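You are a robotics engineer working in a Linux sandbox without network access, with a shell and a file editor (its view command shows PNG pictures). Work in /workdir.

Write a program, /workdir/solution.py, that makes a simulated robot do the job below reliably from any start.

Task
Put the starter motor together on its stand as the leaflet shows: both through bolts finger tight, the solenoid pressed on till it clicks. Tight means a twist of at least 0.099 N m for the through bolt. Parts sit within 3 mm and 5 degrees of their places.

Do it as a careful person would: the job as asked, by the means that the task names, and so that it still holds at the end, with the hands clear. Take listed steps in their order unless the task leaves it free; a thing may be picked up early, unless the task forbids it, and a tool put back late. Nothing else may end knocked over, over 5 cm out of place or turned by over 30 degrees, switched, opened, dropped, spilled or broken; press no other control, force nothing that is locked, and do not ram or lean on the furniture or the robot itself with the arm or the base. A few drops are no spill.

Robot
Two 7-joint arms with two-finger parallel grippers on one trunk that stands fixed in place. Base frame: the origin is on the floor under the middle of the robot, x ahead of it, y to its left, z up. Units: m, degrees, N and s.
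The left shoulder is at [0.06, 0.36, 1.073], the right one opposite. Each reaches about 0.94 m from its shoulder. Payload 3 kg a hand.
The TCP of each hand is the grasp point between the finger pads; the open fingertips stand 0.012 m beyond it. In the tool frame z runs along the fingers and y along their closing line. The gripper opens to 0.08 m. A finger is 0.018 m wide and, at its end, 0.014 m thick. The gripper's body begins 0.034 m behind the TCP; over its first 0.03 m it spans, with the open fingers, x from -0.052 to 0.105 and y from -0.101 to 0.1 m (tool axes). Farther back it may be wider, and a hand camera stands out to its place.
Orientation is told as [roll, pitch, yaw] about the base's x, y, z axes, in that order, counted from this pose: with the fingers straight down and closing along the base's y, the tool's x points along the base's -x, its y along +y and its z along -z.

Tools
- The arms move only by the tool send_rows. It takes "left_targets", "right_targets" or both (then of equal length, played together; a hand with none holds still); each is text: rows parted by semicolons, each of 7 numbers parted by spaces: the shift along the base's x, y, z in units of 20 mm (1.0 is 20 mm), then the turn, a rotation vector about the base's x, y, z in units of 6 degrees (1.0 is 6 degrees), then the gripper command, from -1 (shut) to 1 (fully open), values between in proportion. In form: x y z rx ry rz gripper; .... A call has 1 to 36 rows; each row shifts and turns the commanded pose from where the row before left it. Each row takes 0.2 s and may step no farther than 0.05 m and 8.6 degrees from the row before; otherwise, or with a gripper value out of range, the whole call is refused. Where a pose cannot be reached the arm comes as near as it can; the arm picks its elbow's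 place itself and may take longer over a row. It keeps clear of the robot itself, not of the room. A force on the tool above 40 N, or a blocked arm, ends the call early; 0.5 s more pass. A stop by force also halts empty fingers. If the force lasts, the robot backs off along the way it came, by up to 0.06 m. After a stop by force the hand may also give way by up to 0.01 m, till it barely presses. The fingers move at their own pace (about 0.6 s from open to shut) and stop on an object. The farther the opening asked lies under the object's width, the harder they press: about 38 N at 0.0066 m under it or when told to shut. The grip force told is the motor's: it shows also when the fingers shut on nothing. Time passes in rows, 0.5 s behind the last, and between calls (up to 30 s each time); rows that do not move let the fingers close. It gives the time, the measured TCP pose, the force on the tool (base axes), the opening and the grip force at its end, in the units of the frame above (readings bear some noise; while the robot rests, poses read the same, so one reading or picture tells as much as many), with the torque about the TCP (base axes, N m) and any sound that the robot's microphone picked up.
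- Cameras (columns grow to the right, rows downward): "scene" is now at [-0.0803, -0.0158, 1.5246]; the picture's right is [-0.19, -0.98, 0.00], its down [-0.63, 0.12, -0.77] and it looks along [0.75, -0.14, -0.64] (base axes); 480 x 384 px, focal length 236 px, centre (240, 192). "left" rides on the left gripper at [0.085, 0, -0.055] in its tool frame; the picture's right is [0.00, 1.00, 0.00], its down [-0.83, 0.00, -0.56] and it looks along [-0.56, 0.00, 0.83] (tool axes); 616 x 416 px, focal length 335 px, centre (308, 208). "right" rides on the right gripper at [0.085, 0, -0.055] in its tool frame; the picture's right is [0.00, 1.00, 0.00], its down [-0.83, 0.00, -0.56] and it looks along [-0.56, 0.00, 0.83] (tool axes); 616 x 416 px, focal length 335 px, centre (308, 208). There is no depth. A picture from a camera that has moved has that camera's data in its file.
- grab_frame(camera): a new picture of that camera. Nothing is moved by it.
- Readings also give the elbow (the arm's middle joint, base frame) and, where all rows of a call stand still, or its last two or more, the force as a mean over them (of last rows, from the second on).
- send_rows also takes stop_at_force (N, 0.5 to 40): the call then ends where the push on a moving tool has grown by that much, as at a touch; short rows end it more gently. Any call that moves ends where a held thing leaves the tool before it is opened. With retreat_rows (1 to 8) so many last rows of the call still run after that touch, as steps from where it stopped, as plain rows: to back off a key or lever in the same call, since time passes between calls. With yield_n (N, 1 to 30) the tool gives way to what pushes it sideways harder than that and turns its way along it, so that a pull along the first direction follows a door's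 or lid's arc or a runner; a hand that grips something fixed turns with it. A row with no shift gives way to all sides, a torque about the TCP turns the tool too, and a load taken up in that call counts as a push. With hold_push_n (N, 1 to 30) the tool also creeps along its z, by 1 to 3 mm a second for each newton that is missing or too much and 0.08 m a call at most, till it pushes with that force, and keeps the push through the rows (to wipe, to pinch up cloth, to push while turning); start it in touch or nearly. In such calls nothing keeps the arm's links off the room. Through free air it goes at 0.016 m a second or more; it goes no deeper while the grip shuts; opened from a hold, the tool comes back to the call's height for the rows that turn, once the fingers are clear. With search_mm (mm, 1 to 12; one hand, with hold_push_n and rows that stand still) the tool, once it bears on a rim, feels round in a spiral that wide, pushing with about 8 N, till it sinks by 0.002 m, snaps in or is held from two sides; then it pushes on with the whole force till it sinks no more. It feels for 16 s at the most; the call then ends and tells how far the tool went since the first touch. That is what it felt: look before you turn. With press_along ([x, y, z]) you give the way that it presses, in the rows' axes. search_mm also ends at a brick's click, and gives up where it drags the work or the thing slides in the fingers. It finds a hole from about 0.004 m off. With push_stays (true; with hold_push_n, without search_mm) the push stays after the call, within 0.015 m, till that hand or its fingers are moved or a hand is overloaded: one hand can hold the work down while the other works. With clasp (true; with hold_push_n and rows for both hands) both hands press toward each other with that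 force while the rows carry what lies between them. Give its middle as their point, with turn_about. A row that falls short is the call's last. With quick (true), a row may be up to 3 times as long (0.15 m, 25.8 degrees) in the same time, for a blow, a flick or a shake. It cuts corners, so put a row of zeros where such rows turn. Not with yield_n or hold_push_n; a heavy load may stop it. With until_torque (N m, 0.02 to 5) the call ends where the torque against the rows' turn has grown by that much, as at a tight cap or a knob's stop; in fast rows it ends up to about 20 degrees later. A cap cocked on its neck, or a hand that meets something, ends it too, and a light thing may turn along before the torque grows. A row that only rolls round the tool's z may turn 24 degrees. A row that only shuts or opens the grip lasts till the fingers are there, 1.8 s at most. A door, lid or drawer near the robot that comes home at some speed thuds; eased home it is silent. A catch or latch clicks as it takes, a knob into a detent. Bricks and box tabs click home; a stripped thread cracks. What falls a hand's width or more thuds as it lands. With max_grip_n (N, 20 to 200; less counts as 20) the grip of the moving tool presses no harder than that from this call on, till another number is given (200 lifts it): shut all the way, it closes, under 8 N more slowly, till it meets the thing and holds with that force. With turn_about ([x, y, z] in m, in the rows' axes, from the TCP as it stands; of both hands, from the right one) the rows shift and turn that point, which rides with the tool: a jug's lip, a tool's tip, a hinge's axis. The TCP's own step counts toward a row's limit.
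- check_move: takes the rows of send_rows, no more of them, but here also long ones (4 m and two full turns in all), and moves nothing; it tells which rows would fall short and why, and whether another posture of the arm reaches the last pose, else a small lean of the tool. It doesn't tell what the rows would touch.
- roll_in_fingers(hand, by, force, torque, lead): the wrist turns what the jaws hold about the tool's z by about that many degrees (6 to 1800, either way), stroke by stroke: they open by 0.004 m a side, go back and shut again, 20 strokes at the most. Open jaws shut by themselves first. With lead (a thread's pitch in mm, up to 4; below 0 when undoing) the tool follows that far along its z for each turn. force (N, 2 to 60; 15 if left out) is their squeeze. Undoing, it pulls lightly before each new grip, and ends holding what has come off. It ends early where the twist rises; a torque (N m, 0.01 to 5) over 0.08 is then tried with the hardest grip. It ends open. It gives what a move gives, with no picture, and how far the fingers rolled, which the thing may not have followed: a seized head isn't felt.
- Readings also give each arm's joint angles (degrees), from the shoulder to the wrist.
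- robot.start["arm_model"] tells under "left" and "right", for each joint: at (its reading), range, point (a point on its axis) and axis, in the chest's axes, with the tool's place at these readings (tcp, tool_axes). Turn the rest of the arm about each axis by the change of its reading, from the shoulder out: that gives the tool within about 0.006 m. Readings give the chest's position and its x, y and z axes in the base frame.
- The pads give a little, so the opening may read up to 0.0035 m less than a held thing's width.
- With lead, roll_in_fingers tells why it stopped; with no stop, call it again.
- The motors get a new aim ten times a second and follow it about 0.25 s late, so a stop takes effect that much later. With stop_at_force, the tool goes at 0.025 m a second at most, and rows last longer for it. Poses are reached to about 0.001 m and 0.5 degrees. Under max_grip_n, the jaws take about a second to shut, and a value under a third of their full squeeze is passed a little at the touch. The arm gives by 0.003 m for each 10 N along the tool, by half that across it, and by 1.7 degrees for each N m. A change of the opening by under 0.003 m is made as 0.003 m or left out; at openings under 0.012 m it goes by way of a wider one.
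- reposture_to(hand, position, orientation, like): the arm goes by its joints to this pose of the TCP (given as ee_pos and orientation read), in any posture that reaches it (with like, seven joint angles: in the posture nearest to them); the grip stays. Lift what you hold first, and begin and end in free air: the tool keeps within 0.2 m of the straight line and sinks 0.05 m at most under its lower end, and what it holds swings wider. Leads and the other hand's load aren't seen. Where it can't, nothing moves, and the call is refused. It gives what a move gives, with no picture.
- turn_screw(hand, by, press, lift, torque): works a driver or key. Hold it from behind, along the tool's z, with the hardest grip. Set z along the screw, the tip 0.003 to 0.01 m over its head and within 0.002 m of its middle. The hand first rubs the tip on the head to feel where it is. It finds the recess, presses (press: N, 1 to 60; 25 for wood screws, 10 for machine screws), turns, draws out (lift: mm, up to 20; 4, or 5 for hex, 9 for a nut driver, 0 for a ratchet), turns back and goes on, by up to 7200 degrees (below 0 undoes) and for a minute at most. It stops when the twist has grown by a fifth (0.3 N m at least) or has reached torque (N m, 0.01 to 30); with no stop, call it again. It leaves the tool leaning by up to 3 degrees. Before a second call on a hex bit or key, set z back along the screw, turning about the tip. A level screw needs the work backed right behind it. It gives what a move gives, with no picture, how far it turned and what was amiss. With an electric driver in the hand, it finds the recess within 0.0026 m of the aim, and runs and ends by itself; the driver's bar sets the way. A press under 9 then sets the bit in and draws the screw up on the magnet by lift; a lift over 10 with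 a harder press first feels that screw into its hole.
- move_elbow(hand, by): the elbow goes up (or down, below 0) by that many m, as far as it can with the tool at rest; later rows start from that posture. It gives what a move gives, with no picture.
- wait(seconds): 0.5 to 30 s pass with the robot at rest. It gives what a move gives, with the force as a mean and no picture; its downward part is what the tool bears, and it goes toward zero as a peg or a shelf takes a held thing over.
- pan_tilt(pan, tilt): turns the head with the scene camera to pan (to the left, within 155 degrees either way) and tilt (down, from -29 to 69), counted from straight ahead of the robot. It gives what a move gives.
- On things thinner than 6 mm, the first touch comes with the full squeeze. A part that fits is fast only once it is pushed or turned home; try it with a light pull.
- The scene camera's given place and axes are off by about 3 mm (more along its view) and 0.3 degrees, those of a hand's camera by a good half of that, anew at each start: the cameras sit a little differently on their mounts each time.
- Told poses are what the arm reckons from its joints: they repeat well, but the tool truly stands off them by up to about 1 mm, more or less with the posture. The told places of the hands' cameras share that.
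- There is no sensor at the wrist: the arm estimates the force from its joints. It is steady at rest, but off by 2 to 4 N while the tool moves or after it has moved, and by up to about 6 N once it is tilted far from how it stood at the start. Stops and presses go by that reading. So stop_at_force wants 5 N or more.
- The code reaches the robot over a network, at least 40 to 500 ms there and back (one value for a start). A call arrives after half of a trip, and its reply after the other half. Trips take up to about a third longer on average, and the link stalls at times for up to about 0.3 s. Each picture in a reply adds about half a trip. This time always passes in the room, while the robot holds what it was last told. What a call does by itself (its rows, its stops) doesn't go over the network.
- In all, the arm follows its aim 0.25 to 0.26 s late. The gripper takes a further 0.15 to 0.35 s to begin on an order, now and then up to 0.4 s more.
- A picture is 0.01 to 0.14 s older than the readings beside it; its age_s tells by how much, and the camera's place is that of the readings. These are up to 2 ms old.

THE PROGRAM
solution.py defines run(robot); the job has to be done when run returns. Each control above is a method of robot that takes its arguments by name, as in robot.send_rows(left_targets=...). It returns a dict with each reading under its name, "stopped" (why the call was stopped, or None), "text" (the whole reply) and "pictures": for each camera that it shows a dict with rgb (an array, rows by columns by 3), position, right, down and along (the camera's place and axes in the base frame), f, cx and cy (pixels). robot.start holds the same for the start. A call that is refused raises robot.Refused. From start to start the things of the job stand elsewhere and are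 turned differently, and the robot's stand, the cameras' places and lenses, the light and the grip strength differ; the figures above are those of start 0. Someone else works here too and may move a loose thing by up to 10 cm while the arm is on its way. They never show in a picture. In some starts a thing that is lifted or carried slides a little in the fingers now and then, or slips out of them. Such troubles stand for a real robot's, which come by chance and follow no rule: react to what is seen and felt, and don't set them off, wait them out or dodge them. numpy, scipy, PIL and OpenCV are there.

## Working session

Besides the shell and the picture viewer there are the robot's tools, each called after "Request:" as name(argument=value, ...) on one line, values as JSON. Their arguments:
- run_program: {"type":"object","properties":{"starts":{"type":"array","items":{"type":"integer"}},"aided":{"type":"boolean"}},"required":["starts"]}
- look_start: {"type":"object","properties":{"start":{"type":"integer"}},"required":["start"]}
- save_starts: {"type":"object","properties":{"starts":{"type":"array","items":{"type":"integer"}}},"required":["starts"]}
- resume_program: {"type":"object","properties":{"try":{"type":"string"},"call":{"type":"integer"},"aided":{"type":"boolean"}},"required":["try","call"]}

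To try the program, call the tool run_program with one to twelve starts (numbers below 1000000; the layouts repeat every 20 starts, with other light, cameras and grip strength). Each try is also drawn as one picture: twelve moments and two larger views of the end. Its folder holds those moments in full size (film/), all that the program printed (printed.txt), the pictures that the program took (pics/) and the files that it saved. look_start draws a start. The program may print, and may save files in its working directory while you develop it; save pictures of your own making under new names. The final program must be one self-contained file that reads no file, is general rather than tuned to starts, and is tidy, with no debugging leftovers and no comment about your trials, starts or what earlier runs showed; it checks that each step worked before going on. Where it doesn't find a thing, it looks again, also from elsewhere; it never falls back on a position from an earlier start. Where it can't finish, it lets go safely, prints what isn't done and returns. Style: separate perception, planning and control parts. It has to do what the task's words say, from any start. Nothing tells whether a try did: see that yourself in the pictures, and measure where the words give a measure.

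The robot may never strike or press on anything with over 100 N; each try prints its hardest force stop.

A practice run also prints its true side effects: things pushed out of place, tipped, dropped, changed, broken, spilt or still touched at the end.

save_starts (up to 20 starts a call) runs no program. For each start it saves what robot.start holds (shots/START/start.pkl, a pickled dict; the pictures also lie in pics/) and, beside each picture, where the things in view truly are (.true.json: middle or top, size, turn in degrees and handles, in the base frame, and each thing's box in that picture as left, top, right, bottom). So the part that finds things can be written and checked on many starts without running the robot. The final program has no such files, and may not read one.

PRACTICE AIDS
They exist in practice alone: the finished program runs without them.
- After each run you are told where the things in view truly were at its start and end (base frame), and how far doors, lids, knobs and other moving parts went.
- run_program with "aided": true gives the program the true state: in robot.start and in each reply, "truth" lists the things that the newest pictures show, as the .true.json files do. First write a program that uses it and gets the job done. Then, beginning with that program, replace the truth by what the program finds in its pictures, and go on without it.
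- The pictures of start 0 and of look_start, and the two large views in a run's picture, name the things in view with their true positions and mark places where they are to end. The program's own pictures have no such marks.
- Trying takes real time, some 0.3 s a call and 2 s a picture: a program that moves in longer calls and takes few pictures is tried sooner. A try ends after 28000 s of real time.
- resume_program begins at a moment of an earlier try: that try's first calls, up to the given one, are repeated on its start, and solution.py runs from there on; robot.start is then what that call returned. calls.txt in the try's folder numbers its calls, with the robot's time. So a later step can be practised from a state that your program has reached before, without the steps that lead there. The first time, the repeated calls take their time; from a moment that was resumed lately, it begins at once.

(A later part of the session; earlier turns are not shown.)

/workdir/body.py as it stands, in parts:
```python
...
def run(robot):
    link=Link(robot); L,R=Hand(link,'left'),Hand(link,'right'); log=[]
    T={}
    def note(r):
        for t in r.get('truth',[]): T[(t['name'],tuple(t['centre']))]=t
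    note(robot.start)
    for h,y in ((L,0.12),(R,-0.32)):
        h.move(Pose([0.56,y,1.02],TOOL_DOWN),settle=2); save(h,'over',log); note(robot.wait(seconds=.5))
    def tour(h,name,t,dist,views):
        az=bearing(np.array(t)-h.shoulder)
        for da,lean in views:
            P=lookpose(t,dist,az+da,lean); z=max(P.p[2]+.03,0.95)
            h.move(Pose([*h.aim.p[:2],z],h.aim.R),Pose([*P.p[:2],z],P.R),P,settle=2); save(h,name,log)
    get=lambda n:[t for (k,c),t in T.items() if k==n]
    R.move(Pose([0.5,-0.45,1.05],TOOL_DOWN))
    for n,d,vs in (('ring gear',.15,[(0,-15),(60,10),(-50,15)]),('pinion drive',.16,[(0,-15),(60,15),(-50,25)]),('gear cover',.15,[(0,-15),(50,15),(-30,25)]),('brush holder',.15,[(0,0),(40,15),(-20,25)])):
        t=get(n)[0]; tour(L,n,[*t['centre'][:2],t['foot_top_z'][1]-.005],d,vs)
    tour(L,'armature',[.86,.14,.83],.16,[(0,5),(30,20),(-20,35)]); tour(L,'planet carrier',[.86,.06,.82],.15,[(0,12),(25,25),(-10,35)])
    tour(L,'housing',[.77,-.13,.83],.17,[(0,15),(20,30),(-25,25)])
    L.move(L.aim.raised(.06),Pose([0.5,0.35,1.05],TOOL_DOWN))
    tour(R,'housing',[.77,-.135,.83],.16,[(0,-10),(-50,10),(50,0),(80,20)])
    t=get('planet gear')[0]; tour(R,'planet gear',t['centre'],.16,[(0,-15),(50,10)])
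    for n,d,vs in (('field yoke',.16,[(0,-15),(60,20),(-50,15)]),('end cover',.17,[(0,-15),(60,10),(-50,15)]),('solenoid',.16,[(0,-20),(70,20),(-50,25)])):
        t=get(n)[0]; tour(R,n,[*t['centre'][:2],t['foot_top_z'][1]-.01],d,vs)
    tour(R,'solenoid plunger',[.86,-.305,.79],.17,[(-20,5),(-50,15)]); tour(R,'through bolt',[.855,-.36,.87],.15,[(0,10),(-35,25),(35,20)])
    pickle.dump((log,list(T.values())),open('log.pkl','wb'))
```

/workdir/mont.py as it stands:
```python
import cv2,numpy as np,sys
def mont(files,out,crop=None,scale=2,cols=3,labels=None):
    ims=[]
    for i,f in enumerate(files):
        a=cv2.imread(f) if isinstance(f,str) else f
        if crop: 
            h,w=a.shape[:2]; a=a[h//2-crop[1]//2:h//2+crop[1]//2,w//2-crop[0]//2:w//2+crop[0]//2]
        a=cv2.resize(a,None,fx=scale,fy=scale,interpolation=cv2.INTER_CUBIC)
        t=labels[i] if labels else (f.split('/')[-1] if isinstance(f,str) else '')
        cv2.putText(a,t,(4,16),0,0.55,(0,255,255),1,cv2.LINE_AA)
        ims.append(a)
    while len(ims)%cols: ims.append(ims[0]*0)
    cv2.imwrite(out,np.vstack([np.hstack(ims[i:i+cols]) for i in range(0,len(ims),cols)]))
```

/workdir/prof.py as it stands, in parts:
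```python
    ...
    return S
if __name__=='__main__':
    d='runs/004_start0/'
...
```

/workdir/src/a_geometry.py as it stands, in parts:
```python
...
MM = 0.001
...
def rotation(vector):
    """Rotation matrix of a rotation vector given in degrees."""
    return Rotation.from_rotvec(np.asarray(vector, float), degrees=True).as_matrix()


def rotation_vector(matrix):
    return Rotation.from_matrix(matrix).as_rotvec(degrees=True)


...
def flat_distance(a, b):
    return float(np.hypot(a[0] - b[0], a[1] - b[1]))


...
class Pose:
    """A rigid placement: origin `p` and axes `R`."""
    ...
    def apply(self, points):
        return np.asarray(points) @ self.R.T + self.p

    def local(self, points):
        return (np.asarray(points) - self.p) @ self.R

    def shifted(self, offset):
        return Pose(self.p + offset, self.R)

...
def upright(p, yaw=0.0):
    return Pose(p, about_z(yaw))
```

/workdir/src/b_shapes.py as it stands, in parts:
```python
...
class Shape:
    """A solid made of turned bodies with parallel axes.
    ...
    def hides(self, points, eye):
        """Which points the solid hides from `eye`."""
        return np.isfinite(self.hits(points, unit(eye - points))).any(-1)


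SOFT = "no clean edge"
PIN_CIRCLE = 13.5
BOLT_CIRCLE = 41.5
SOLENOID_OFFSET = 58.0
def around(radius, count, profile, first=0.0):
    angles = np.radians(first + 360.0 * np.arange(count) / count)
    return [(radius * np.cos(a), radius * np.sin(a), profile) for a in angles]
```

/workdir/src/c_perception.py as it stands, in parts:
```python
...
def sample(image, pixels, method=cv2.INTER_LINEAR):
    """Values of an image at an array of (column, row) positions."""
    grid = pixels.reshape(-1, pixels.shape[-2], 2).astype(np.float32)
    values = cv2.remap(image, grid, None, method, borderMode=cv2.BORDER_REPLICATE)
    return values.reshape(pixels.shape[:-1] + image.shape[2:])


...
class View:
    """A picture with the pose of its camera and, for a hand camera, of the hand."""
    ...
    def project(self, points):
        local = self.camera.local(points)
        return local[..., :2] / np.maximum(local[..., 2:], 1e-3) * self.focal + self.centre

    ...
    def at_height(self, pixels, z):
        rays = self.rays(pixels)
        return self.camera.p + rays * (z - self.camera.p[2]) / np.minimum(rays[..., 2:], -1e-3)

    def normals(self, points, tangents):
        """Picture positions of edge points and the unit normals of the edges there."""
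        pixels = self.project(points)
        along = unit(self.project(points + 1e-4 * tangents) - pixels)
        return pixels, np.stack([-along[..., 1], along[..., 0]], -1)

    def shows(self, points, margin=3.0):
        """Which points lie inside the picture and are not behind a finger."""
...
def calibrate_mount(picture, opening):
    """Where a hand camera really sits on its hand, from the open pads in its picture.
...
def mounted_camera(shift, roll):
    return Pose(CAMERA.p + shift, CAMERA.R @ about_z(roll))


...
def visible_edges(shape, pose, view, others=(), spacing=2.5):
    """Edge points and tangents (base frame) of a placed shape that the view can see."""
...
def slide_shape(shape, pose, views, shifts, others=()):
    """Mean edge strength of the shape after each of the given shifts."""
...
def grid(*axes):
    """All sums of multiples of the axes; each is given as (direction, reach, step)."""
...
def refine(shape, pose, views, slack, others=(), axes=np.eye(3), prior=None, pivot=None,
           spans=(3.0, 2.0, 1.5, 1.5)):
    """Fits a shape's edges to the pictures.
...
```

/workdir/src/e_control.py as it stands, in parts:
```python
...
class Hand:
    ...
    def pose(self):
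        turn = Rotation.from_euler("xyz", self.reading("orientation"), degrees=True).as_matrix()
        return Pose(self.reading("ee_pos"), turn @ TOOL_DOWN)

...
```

Request:
run_program(starts=[1], aided=true)

```text
start 1: the program ran to its end; ended at 169 s after 90 calls; force stops 0; side effects: none; picture: runs/011_start1/film.png
truly, at the start (base frame, m): pinion drive middle [0.601, 0.001, 0.763], turned -85.0 degrees; ring gear middle [0.617, 0.12, 0.752], turned -104.0 degrees; planet carrier middle [0.86, 0.06, 0.79], turned -90.0 degrees; planet gear middle [0.684, -0.182, 0.746], turned -69.0 degrees; planet gear middle [0.713, 0.003, 0.746], turned -109.0 degrees; planet gear middle [0.625, -0.086, 0.746], turned -107.0 degrees; gear cover middle [0.74, 0.162, 0.749], turned -97.0 degrees; armature middle [0.86, 0.14, 0.798], turned -90.0 degrees; field yoke middle [0.707, -0.296, 0.774], turned -115.0 degrees; brush holder middle [0.778, 0.04, 0.748], turned -95.0 degrees; end cover middle [0.715, -0.404, 0.755], turned -107.0 degrees; solenoid plunger middle [0.86, -0.305, 0.77], turned -90.0 degrees; through bolt middle [0.857, -0.36, 0.812], turned -90.0 degrees; through bolt middle [0.863, -0.415, 0.812], turned -90.0 degrees; solenoid middle [0.579, -0.297, 0.777], turned -77.0 degrees; starter nose housing middle [0.77, -0.142, 0.79], turned -90.0 degrees
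truly, at the end (base frame, m): pinion drive middle [0.601, 0.001, 0.763], turned -85.0 degrees; ring gear middle [0.617, 0.12, 0.752], turned -104.0 degrees; planet carrier middle [0.86, 0.06, 0.79], turned -90.0 degrees; planet gear middle [0.684, -0.182, 0.746], turned -69.0 degrees; gear cover middle [0.74, 0.162, 0.749], turned -97.0 degrees; armature middle [0.86, 0.14, 0.798], turned -90.0 degrees; field yoke middle [0.707, -0.296, 0.774], turned -115.0 degrees; brush holder middle [0.778, 0.04, 0.748], turned -95.0 degrees; end cover middle [0.715, -0.404, 0.755], turned -107.0 degrees; solenoid plunger middle [0.86, -0.305, 0.77], turned -90.0 degrees; through bolt middle [0.857, -0.36, 0.812], turned -90.0 degrees; through bolt middle [0.863, -0.415, 0.812], turned -90.0 degrees; solenoid middle [0.579, -0.297, 0.777], turned -77.0 degrees; starter nose housing middle [0.77, -0.142, 0.79], turned -90.0 degrees; brake cleaner can middle [1.182, -0.515, 0.838], turned -95.0 degrees; carb cleaner can middle [1.17, -0.64, 0.838], turned -81.0 degrees
12.8, 41.5, -12.3, 69.3, 3.5]
armature [0.1 0.2 0.3] [-0.4  0.  -0.1] [16.6, 49.3, 1.6, 74.1, -17.6, 40.6, 44.0]
armature [-0.5 -0.5 -0.3] [-0.3  0.2 -0.1] [-12.2, 49.0, 29.3, 92.8, -15.1, 12.0, -19.3]
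planet carrier [ 0.6 -0.6 -0.2] [-0.   0.   0.3] [13.5, 67.8, 16.6, 42.4, -17.4, 59.5, 5.5]
planet carrier [ 0.1 -0.7 -0.2] [-0.2  0.1  0.1] [18.5, 55.2, 5.9, 68.4, -26.1, 36.4, 43.9]
planet carrier [ 0.6 -0.7 -0. ] [-0.3  0.3  0.1] [1.0, 53.9, 22.2, 82.9, -24.9, 13.1, 1.5]
housing [ 0.8 -0.5 -0.3] [-0.1  0.1  0.2] [21.8, 59.5, 22.9, 57.3, -24.0, 51.9, 9.6]
housing [ 1.3 -0.9 -0.2] [-0.2  0.   0. ] [28.9, 49.5, 9.5, 78.5, -36.8, 28.0, 47.9]
housing [ 0.4 -0.6  0.2] [ 0.2  0.2 -0. ] [7.7, 58.0, 35.5, 71.4, -25.2, 37.1, -18.9]
housing [-0.   0.5  0.2] [-0.2 -0.2 -0.2] [14.6, 58.3, 6.2, 50.2, -5.3, 81.6, 2.1]
housing [0.2 0.2 0.4] [ 0.1  0.1 -0.2] [24.1, 40.0, -5.1, 86.5, -6.3, 47.7, 57.0]
housing [-0.6  0.6  0.1] [-0.1  0.1 -0.2] [6.8, 45.8, 14.7, 75.6, -12.1, 60.2, -44.1]
housing [-0.3  0.9 -0.2] [-0.1  0.2 -0. ] [-9.3, 48.4, 28.3, 78.8, -1.1, 55.7, -86.7]
planet gear [-1.1  0.4  0. ] [ 0.2 -0.  -0.1] [10.5, 46.7, 6.9, 84.0, -5.3, 64.6, 3.0]
planet gear [-0.9  0.5  0. ] [-0.1  0.3  0.1] [-2.4, 35.1, 16.3, 112.1, -2.3, 28.5, -53.4]
field yoke [-1.   0.4  0.1] [ 0.4  0.2 -0.1] [2.7, 42.1, 3.7, 83.3, -2.2, 69.8, 1.2]
field yoke [-0.7  1.1 -0. ] [-0.2  0.1  0. ] [-19.1, 29.6, 20.9, 114.7, 16.0, 30.5, -80.5]
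field yoke [-1.5  1.5 -0.2] [ 0.3  0.1 -0. ] [20.9, 27.6, -12.5, 115.6, -12.5, 29.1, 65.1]
end cover [-1.6  1.7 -0.3] [ 0.2 -0.  -0. ] [-1.6, 44.9, -2.8, 83.0, 2.4, 67.2, -1.2]
end cover [-1.1  1.9 -0.2] [-0.1  0.3  0.2] [-15.6, 33.0, 9.2, 109.6, 7.1, 33.9, -70.1]
end cover [-2.   2.5  0.3] [0.3 0.1 0.2] [15.3, 31.9, -15.7, 115.0, -8.9, 26.0, 63.8]
solenoid [-2.7  1.9  0.4] [ 0.4  0.  -0.3] [8.9, 24.6, -1.9, 112.0, 1.4, 63.4, -0.6]
solenoid [-2.8  1.7 -0.3] [-0.3  0.2  0.2] [-2.8, 12.4, 4.2, 136.4, 36.6, 31.6, -107.4]
solenoid [-3.7  2.7  0. ] [ 0.1 -0.1  0.2] [-6.9, 10.6, 17.7, 141.2, -62.7, 25.8, 109.8]
solenoid plunger [-3.3  3.3  0.4] [ 0.2 -0.1 -0. ] [-9.0, 56.1, 22.2, 65.6, -23.5, 57.7, 31.4]
solenoid plunger [-2.8  3.3 -0.1] [ 0.2 -0.1  0.2] [-1.0, 51.8, 12.8, 72.8, -28.7, 50.0, 69.6]
through bolt [-3.1  2.6 -0.5] [ 0.1 -0.1  0.2] [-18.1, 48.1, 26.5, 73.2, -23.9, 53.6, 11.3]
through bolt [-3.1  3.4 -0.2] [0.1 0.  0.1] [-5.9, 40.0, 11.3, 86.9, -36.3, 38.4, 62.2]
through bolt [-3.1  2.9  0.2] [-0.1  0.1 -0. ] [-33.3, 49.4, 40.8, 82.8, -24.6, 42.5, -26.6]
```

```bash
cd /workdir; head -c 2600 runs/011_start1/printed.txt
```

```text
over [-0.4  0.1 -0.1] [ 0.1  0.2 -0. ] [20.4, 4.3, 5.3, 121.0, -0.5, 54.9, 25.9]
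over [0.3 0.4 0. ] [ 0. -0.  0.] [0.5, -4.4, 4.0, 131.7, 0.4, 52.6, 4.3]
ring gear [ 0.3  0.8 -0.2] [-0.1 -0.1  0. ] [17.9, 39.7, 6.2, 95.8, -4.4, 59.7, 2.6]
ring gear [ 0.   0.7 -0.4] [ 0.2  0.1 -0.2] [29.8, 29.0, -4.7, 119.1, -14.3, 28.2, 74.6]
ring gear [ 0.1  1.2 -0.2] [-0.2 -0.1  0. ] [2.9, 29.1, 17.9, 123.5, 11.1, 20.1, -65.5]
pinion drive [-0.8  0.8 -0.4] [ 0.2 -0.1  0.1] [26.0, 43.7, 9.8, 84.0, -7.3, 68.0, 4.3]
pinion drive [ 0.   0.7 -0.7] [ 0.1 -0.3  0.1] [41.5, 30.2, -4.7, 112.4, -21.6, 32.5, 81.9]
pinion drive [-0.2 -0.1 -0.6] [-0.3  0.1  0.2] [-5.4, 33.9, 34.6, 120.4, 11.1, 18.2, -71.1]
gear cover [-0.1  0.7 -0.1] [-0.2  0.1 -0.1] [12.0, 61.9, 7.5, 56.3, -6.5, 77.1, 2.3]
gear cover [ 0.6  0.7 -0.4] [ 0.1 -0.  -0. ] [24.9, 41.8, -7.0, 98.8, -14.6, 31.4, 65.7]
gear cover [-0.4 -0.6 -0.1] [ 0.1 -0.1 -0. ] [-9.7, 42.2, 24.3, 110.7, -1.5, 10.0, -38.8]
brush holder [-0.2 -0.7 -0.1] [0.  0.1 0.1] [18.2, 65.3, 11.1, 52.9, -11.3, 62.7, 4.2]
brush holder [-0.1  0.1  0.2] [-0.2 -0.1  0.2] [25.7, 53.7, 0.4, 77.2, -16.3, 38.8, 54.0]
brush holder [ 0.1 -0.2  0.1] [0.1 0.1 0.1] [4.1, 51.9, 20.6, 91.8, -14.0, 16.5, -17.3]
armature [-0.3  0.1 -0.3] [-0.1  0.1 -0. ] [10.0, 65.2, 12.8, 41.5, -12.3, 69.3, 3.5]
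armature [0.1 0.2 0.3] [-0.4  0.  -0.1] [16.6, 49.3, 1.6, 74.1, -17.6, 40.6, 44.0]
armature [-0.5 -0.5 -0.3] [-0.3  0.2 -0.1] [-12.2, 49.0, 29.3, 92.8, -15.1, 12.0, -19.3]
planet carrier [ 0.6 -0.6 -0.2] [-0.   0.   0.3] [13.5, 67.8, 16.6, 42.4, -17.4, 59.5, 5.5]
planet carrier [ 0.1 -0.7 -0.2] [-0.2  0.1  0.1] [18.5, 55.2, 5.9, 68.4, -26.1, 36.4, 43.9]
planet carrier [ 0.6 -0.7 -0. ] [-0.3  0.3  0.1] [1.0, 53.9, 22.2, 82.9, -24.9, 13.1, 1.5]
housing [ 0.8 -0.5 -0.3] [-0.1  0.1  0.2] [21.8, 59.5, 22.9, 57.3, -24.0, 51.9, 9.6]
housing [ 1.3 -0.9 -0.2] [-0.2  0.   0. ] [28.9, 49.5, 9.5, 78.5, -36.8, 28.0, 47.9]
housing [ 0.4 -0.6  0.2] [ 0.2  0.2 -0. ] [7.7, 58.0, 35.5, 71.4, -25.2, 37.1, -18.9]
housing [-0.   0.5  0.2] [-0.2 -0.2 -0.2] [14.6, 58.3, 6.2, 50.2, -5.3, 81.6, 2.1]
housing [0.2 0.2 0.4] [ 0.1  0.1 -0.2] [24.1, 40.0, -5.1, 86.5, -6.3, 47.7, 57.0]
housing [-0.6  0.6  0.1] [-0.1  0.1 -0.2] [6.8, 45.8, 14.7, 75.6, -12.1, 60.2, -44.1]
housing [-0.3  0.9 -0.2] [-0.1  0.2 -0. ] [-9.3, 48.4, 28.3, 78.8, -1.1, 55.7, -86.7]
planet gear [-1.1  0.4  0. ] [ 0.2 -0.  -0.1] [10.5, 46.7, 6.9, 84.0, -5.3, 64.6, 3.0]
planet gear [-0.9  0.5  0. ] [-0.1  0.3  0.1] [-2.4, 35.1, 16.3, 112.1, -2.3, 28.5, -53.4]
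field yoke [-1.   0.4  0.1] [ 0.4  0.2 -0.1] [2.7, 42.1, 3.7, 83.3, -2.2, 69.8
```

```bash
cd /workdir
cat > src/b_tparts.py <<'EOF'


HOUSING = Shape(
    (0, 0, [(30.5, -34, SOFT), (30.5, -8, SOFT), (33.5, -3.5, SOFT), (33.5, 4), (31.8, 4), (30.4, 2.5), (30.4, 0),
            (22.5, 0), (20.6, -2), (20.6, -34, SOFT)]),
    (0, SOLENOID_OFFSET, [(25.5, -34, SOFT), (25.5, 4), (23.8, 4), (22.4, 2.5), (22.4, 0), (6, 0), (4, -2),
                          (4, -34, SOFT)]),
    *around(BOLT_CIRCLE, 2, [(8, -34, SOFT), (8, 4), (5.7, 4), (3, 1), (3, -34, SOFT)]))

PINION = Shape((0, 0, [(12, 0, SOFT), (12, 14, SOFT), (18, 14, SOFT), (20, 16), (20, 32), (18, 34), (13, 34), (13, 46),
                       (8.6, 46), (6.5, 44), (6.5, 0, SOFT)]))

RING = Shape((0, 0, [(30, 1), (30, 24.5), (22, 24.5, SOFT), (22, 3.5, SOFT), (8, 3.5), (6.5, 2), (6.5, 0)]))

CARRIER = Shape((0, 0, [(0, 0), (5.5, 0, SOFT), (5.5, 73, SOFT), (21, 73), (21, 77), (0, 77)]),
                *around(PIN_CIRCLE, 3, [(0, 77), (2.5, 77), (2.5, 88.5, SOFT), (1.2, 91), (0, 91)]))

PLANET = Shape((0, 0, [(8.7, 0), (8.7, 13), (3, 13), (3, 0, SOFT)]))

GEAR_COVER = Shape((0, 0, [(33.5, 0), (33.5, 10), (31.8, 10), (30.4, 8.5), (30.4, 7), (11, 7), (11, 19), (8.5, 19), (6.5, 17),
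                           (6.5, 0, SOFT)]))

ARMATURE = Shape((0, 0, [(0, 0), (5.5, 0, SOFT), (5.5, 28, SOFT), (17, 28, SOFT), (21, 36, SOFT), (23, 36), (23, 70), (21, 70, SOFT),
                         (16, 78, SOFT), (12.5, 78), (12.5, 94), (4, 94), (4, 104), (2.5, 106), (0, 106)]))

YOKE = Shape((0, 0, [(30, 1), (30, 68), (27, 68), (27, 0, SOFT)]))

BRUSH_HOLDER = Shape((0, 0, [(26, 0, SOFT), (26, 4, SOFT), (30, 4), (30, 7), (23, 7), (23, 16), (13.5, 16), (13.5, 0, SOFT)]))

END_COVER = Shape((0, 0, [(0, 0), (30, 0), (30, 21), (11, 21), (11, 29), (9.5, 30), (0, 30)]),
                  *around(BOLT_CIRCLE, 2, [(8, 11), (8, 24), (5, 24), (3, 22), (3, 11, SOFT)]))

BOLT = Shape((0, 0, [(0, 0), (2.5, 0, SOFT), (2.5, 123, SOFT), (8, 123), (8, 125), (7, 125, SOFT), (7, 135), (0, 135)]))

PLUNGER = Shape((0, 0, [(0, 0), (3.5, 0, SOFT), (3.5, 15, SOFT), (10, 15), (10, 47), (7.5, 50), (0, 50)]))

SOLENOID = Shape((0, 0, [(0, 0), (22, 1), (22, 49), (21, 49, SOFT), (21, 60.5), (18, 64), (0, 64)]),
                 *around(11, 2, [(0, 64), (6, 64, SOFT), (6, 66), (3.8, 66, SOFT), (3.8, 74), (0, 74)]))
EOF
cat > dev.py <<'EOF'
import glob,pickle,sys
for f in sorted(glob.glob('/workdir/src/[a-e]_*.py')): exec(compile(open(f).read(),f,'exec'))
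from mont import mont
def loadlog(f):
    log,T=pickle.load(open(f,'rb')); M={}
    for side in('left','right'):
        r=[calibrate_mount(e['pic'],e['opening']) for e in log if e['side']==side]
        a=np.array([[*x[0]*1e3,x[1],x[2]] for x in r]); g=a[:,4]<0.3
        M[side]=(np.median(a[g,:3],0)*MM,np.median(a[g,3])); 
        if '-v' in sys.argv: print(side,g.sum(),len(g),np.median(a[g],0).round(2),a[g].std(0).round(2))
    for e in log:
        tool=Pose(*e['tool']); e['view']=View(e['pic'],tool@mounted_camera(*M[e['side']]),tool,e['opening'])
    return log,T
def overlay(view,items,size=200,scale=3,centre=None,others=()):
    c=view.project(items[0][1].apply(items[0][0].middle)) if centre is None else centre
    M=np.array([[scale,0,-(c[0]-size/2)*scale],[0,scale,-(c[1]-size/2)*scale]])
    im=cv2.warpAffine((255*(view.rgb/255)**0.7).astype('u1')[...,::-1].copy(),M,(int(size*scale),)*2,flags=cv2.INTER_CUBIC)
    for sh,po in items:
        P,_=visible_edges(sh,po,view,others,spacing=4)
        for u in view.project(P)@M[:,:2].T+M[:,2]: cv2.circle(im,tuple((u*16).astype(int).tolist()),14,(0,255,0),-1,cv2.LINE_AA,4)
    return im[::-1,::-1].copy()
EOF
cat > fitparts.py <<'EOF'
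exec(open('dev.py').read())
S={'housing':HOUSING,'pinion drive':PINION,'ring gear':RING,'planet carrier':CARRIER,'planet gear':PLANET,'gear cover':GEAR_COVER,'armature':ARMATURE,'field yoke':YOKE,'brush holder':BRUSH_HOLDER,'end cover':END_COVER,'through bolt':BOLT,'solenoid plunger':PLUNGER,'solenoid':SOLENOID}
logs=[loadlog(f) for f in('runs/011_start1/log.pkl','runs/010_start8/log.pkl')]
def groups(n):
    for log,T in logs:
        for side in('left','right'):
            vs=[e['view'] for e in log if e['name']==n and e['side']==side and e['err']<.02]
            if not vs: continue
            if n=='housing': P=upright([.77,-.12,.827],180)
            else:
                c=vs[0].at_height(vs[0].centre,.8 if n in('through bolt',) else .75)
                t=min((t for t in T if t['name']==n),key=lambda t:flat_distance(t['centre'],c))
                P=upright([*t['centre'][:2],t['foot_top_z'][0]],t['yaw']+(0 if n=='planet carrier' and 0 else 90))
                if n=='through bolt': P=Pose([.8605,-.36,.745],rotation([0,-3,0]))
            yield vs,P
def rimscan(sh,fits,others=()):
    """best (r,z) of each rim over all groups"""
    out=[]; seen=set()
    for x,y,r,z in sh.rims:
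        key=(round(np.hypot(x,y),5),r,z)
        if key in seen: continue
        seen.add(key); same=[q for q in sh.rims if (round(np.hypot(q[0],q[1]),5),q[2],q[3])==key]
        D=grid(([1,0,0],2*MM,.1*MM),([0,1,0],3*MM,.15*MM))[:,:2]; tot=np.zeros(len(D)); n=0
        for vs,P in fits:
            for v in vs:
              for x,y,r,z in same:
                a=np.linspace(0,6.283,60); rad=np.stack([np.cos(a),np.sin(a),0*a],-1); p=P.apply([x,y,z]+r*rad)
                k=v.shows(p)&~sh.hides(P.local(p),P.local(v.camera.p))
                for o,op in others: k&=~o.hides(op.local(p),op.local(v.camera.p))
                if k.sum()<3: continue
                p=p[k]; rad=rad[k]@P.R.T; nn=v.normals(p,np.cross(P.R[:,2],rad))[1]
                u=v.project(p+D[:,:1,None]*rad+D[:,1:,None]*P.R[:,2])
                g=np.linalg.norm(sample(v.slope[0],u)*nn[:,:1]+sample(v.slope[1],u)*nn[:,1:],axis=-1); tot+=np.sqrt(g).sum(1); n+=k.sum()
        if not n: out.append('(%.1f,%.1f hidden)'%(r*1e3,z*1e3)); continue
        tot/=n; i=(tot*(1-.04*((D/MM)**2).sum(1)/2)).argmax()
        near=np.abs(D-D[i]).max(1)<.31*MM; i=np.where(near,tot,0).argmax()
        out.append('(%.1f,%.1f>%.1f,%.1f:%.2f)'%(r*1e3,z*1e3,(r+D[i,0])*1e3,(z+D[i,1])*1e3,tot[i]))
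    return out
if __name__=='__main__':
  ims=[];lab=[]
  for n in [a for a in sys.argv[1:] if a!='-v'] or S:
    n=[k for k in S if k==n or k.replace(' ','_')==n][0]; sh=S[n]; fits=[]
    for vs,P in groups(n):
        Q=P
        if n=='housing':
            sft=grid(([1,0,0],.003,.0005),([0,1,0],.004,.0005)); Q=P.shifted(sft[slide_shape(sh,P,vs,sft).argmax()])
        tl=3 if n=='through bolt' else .5 if n in('armature','planet carrier') else 0
        f=refine(sh,Q,vs,np.array([3,3,.3,tl,tl,5]),spans=(3,3,2,1.5,1.5)); fits.append((vs,f.pose))
        print(n,((f.pose.p-P.p)*1e3).round(1),rotation_vector(f.pose.R@P.R.T).round(1),'sup %.2f'%f.support)
    print('   ',*rimscan(sh,fits))
    for v in fits[0][0][:3]:
        ims.append(overlay(v,[(sh,fits[0][1])],*{'housing':(300,1.7),'planet gear':(85,6),'armature':(255,2)}.get(n,(170,3)))); lab.append(n)
  mont(ims,'v/a.png',None,1,3,lab)
EOF
python3 fitparts.py -v; python3 fitparts.py housing gear_cover armature planet_carrier >/dev/null
```

```text
left 15 22 [ 1.33 -0.34 -0.05 -0.06  0.11] [0.03 0.02 0.02 0.03 0.05]
right 19 21 [ 2.23 -2.74 -1.39 -0.    0.12] [0.02 0.02 0.01 0.02 0.05]
left 19 22 [-0.45 -0.1   0.49  0.08  0.1 ] [0.02 0.02 0.01 0.02 0.02]
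right 14 21 [-0.4   0.71 -1.78 -0.15  0.17] [0.02 0.01 0.01 0.02 0.04]
housing [-0.9  0.6 -0.7] [ 0.  -0.  -0.1] sup 0.53
housing [0.5 0.4 0.6] [ 0.  -0.   0.1] sup 0.55
housing [ 0.1  0.6 -0.4] [ 0.  -0.  -0.1] sup 0.49
    (33.5,4.0>34.0,4.2:1.04) (31.8,4.0>31.0,2.1:1.17) (30.4,2.5>30.9,2.2:1.20) (30.4,0.0>30.7,2.4:1.46) (22.5,0.0>20.7,-2.8:1.41) (20.6,-2.0>20.8,-2.9:1.42) (25.5,4.0>26.1,4.0:1.30) (23.8,4.0>25.8,4.0:1.23) (22.4,2.5>23.1,1.8:1.19) (22.4,0.0>22.7,2.2:1.46) (6.0,0.0>4.4,-2.4:1.65) (4.0,-2.0>4.5,-2.8:1.66) (8.0,4.0>8.5,4.0:0.91) (5.7,4.0>3.7,1.8:1.21) (3.0,1.0>3.2,1.7:1.45)
pinion drive [-1.1  0.5 -0.2] [-0. -0. -0.] sup 0.67
pinion drive [0.5 0.1 0.3] [ 0.  0. -0.] sup 0.62
    (20.0,16.0>19.7,17.5:1.13) (20.0,32.0>19.8,32.3:1.28) (18.0,34.0>19.8,32.2:1.28) (13.0,34.0>12.9,34.0:0.77) (13.0,46.0>13.1,46.0:1.23) (8.6,46.0>6.6,44.0:1.77) (6.5,44.0>6.4,43.9:1.90)
ring gear [-0.9  0.1  0. ] [ 0. -0. -0.] sup 0.86
ring gear [-0.4 -0.4  0.4] [ 0. -0. -0.] sup 0.85
    (30.0,1.0>30.0,1.0:1.44) (30.0,24.5>30.1,24.5:1.62) (8.0,3.5>6.5,3.4:1.64) (6.5,2.0>6.5,3.3:1.63) (6.5,0.0>6.8,2.8:1.59)
planet carrier [-1.   0.6 -1. ] [ 0.4  0.4 -0.2] sup 0.59
    (21.0,73.0>20.6,72.7:1.73) (21.0,77.0>20.9,76.9:1.47) (2.5,77.0>2.7,77.1:0.76) (1.2,91.0>2.0,89.3:0.99)
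planet gear [1.1 0.3 0.2] [-0. -0. -0.] sup 0.57
planet gear [-0.4  0.4  0.2] [0. 0. 0.] sup 0.60
    (8.7,0.0>8.8,1.1:1.18) (8.7,13.0>8.7,12.6:0.96) (3.0,13.0>3.1,13.2:1.50)
gear cover [-0.5 -0.4  0.4] [ 0. -0.  0.] sup 0.67
gear cover [0.8 0.3 0.5] [-0. -0.  0.] sup 0.59
    (33.5,0.0>33.3,-0.6:1.08) (33.5,10.0>33.4,10.2:1.19) (31.8,10.0>30.5,8.8:1.28) (30.4,8.5>30.3,9.1:1.33) (30.4,7.0>30.4,8.9:1.54) (11.0,7.0>11.0,6.6:0.88) (11.0,19.0>11.0,18.6:1.00) (8.5,19.0>6.5,16.8:1.69) (6.5,17.0>6.3,16.7:1.84)
armature [0.3 0.3 0.2] [ 0.3 -0.7  0.1] sup 0.52
    (23.0,36.0>22.9,37.8:0.92) (23.0,70.0>22.7,69.9:1.05) (12.5,78.0>12.7,77.5:0.83) (12.5,94.0>12.7,94.0:1.46) (4.0,94.0>4.4,94.3:0.82) (4.0,104.0>4.5,103.1:1.33) (2.5,106.0>3.0,105.1:1.01)
field yoke [ 0.8  0.4 -0. ] [ 0. -0. -0.] sup 0.61
field yoke [-0.   0.6 -0.6] [ 0. -0.  0.] sup 0.53
    (30.0,1.0>29.9,1.6:1.34) (30.0,68.0>29.9,67.5:1.10) (27.0,68.0>26.9,68.8:1.02)
brush holder [-0.3  0.2 -0.6] [0. 0. 0.] sup 0.85
    (30.0,4.0>29.9,6.7:1.20) (30.0,7.0>29.9,6.7:1.12) (23.0,7.0>23.1,7.3:1.03) (23.0,16.0>23.1,15.8:1.24) (13.5,16.0>13.5,16.0:1.62)
end cover [ 0.6  0.1 -1. ] [ 0.   0.  -0.1] sup 0.52
end cover [ 0.5  0.2 -1.7] [ 0.  -0.  -0.5] sup 0.48
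    (30.0,0.0>29.7,1.1:0.76) (30.0,21.0>30.1,20.4:1.19) (11.0,21.0>10.9,20.2:1.11) (11.0,29.0>11.0,29.4:0.84) (9.5,30.0>11.0,29.4:0.84) (8.0,11.0>8.6,8.0:0.87) (8.0,24.0>8.6,23.2:1.11) (5.0,24.0>3.2,21.9:1.61) (3.0,22.0>3.3,21.7:1.60)
through bolt [0.9 0.4 0.2] [0.1 0.1 0. ] sup 0.61
through bolt [-0.5  1.2 -0.1] [0.3 0.2 0. ] sup 0.60
    (8.0,123.0>7.8,124.5:1.15) (8.0,125.0>8.0,124.9:1.18) (7.0,135.0>6.8,135.3:0.98)
solenoid plunger [ 1.6 -0.2  0.3] [0. 0. 0.] sup 0.59
solenoid plunger [0.  0.4 0.2] [ 0. -0.  0.] sup 0.53
    (10.0,15.0>10.0,15.5:0.80) (10.0,47.0>9.7,47.3:0.80) (7.5,50.0>8.0,49.7:0.84)
solenoid [ 0.6  0.5 -1. ] [ 0.  -0.   0.9] sup 0.61
solenoid [-0.2  1.1 -0.3] [ 0.  -0.   1.1] sup 0.51
    (22.0,1.0>21.7,1.7:0.89) (22.0,49.0>22.0,49.5:1.24) (21.0,60.5>21.0,59.6:1.32) (18.0,64.0>18.0,63.2:1.01) (6.0,66.0>5.5,66.5:1.19) (3.8,74.0>3.8,74.6:1.10)
```

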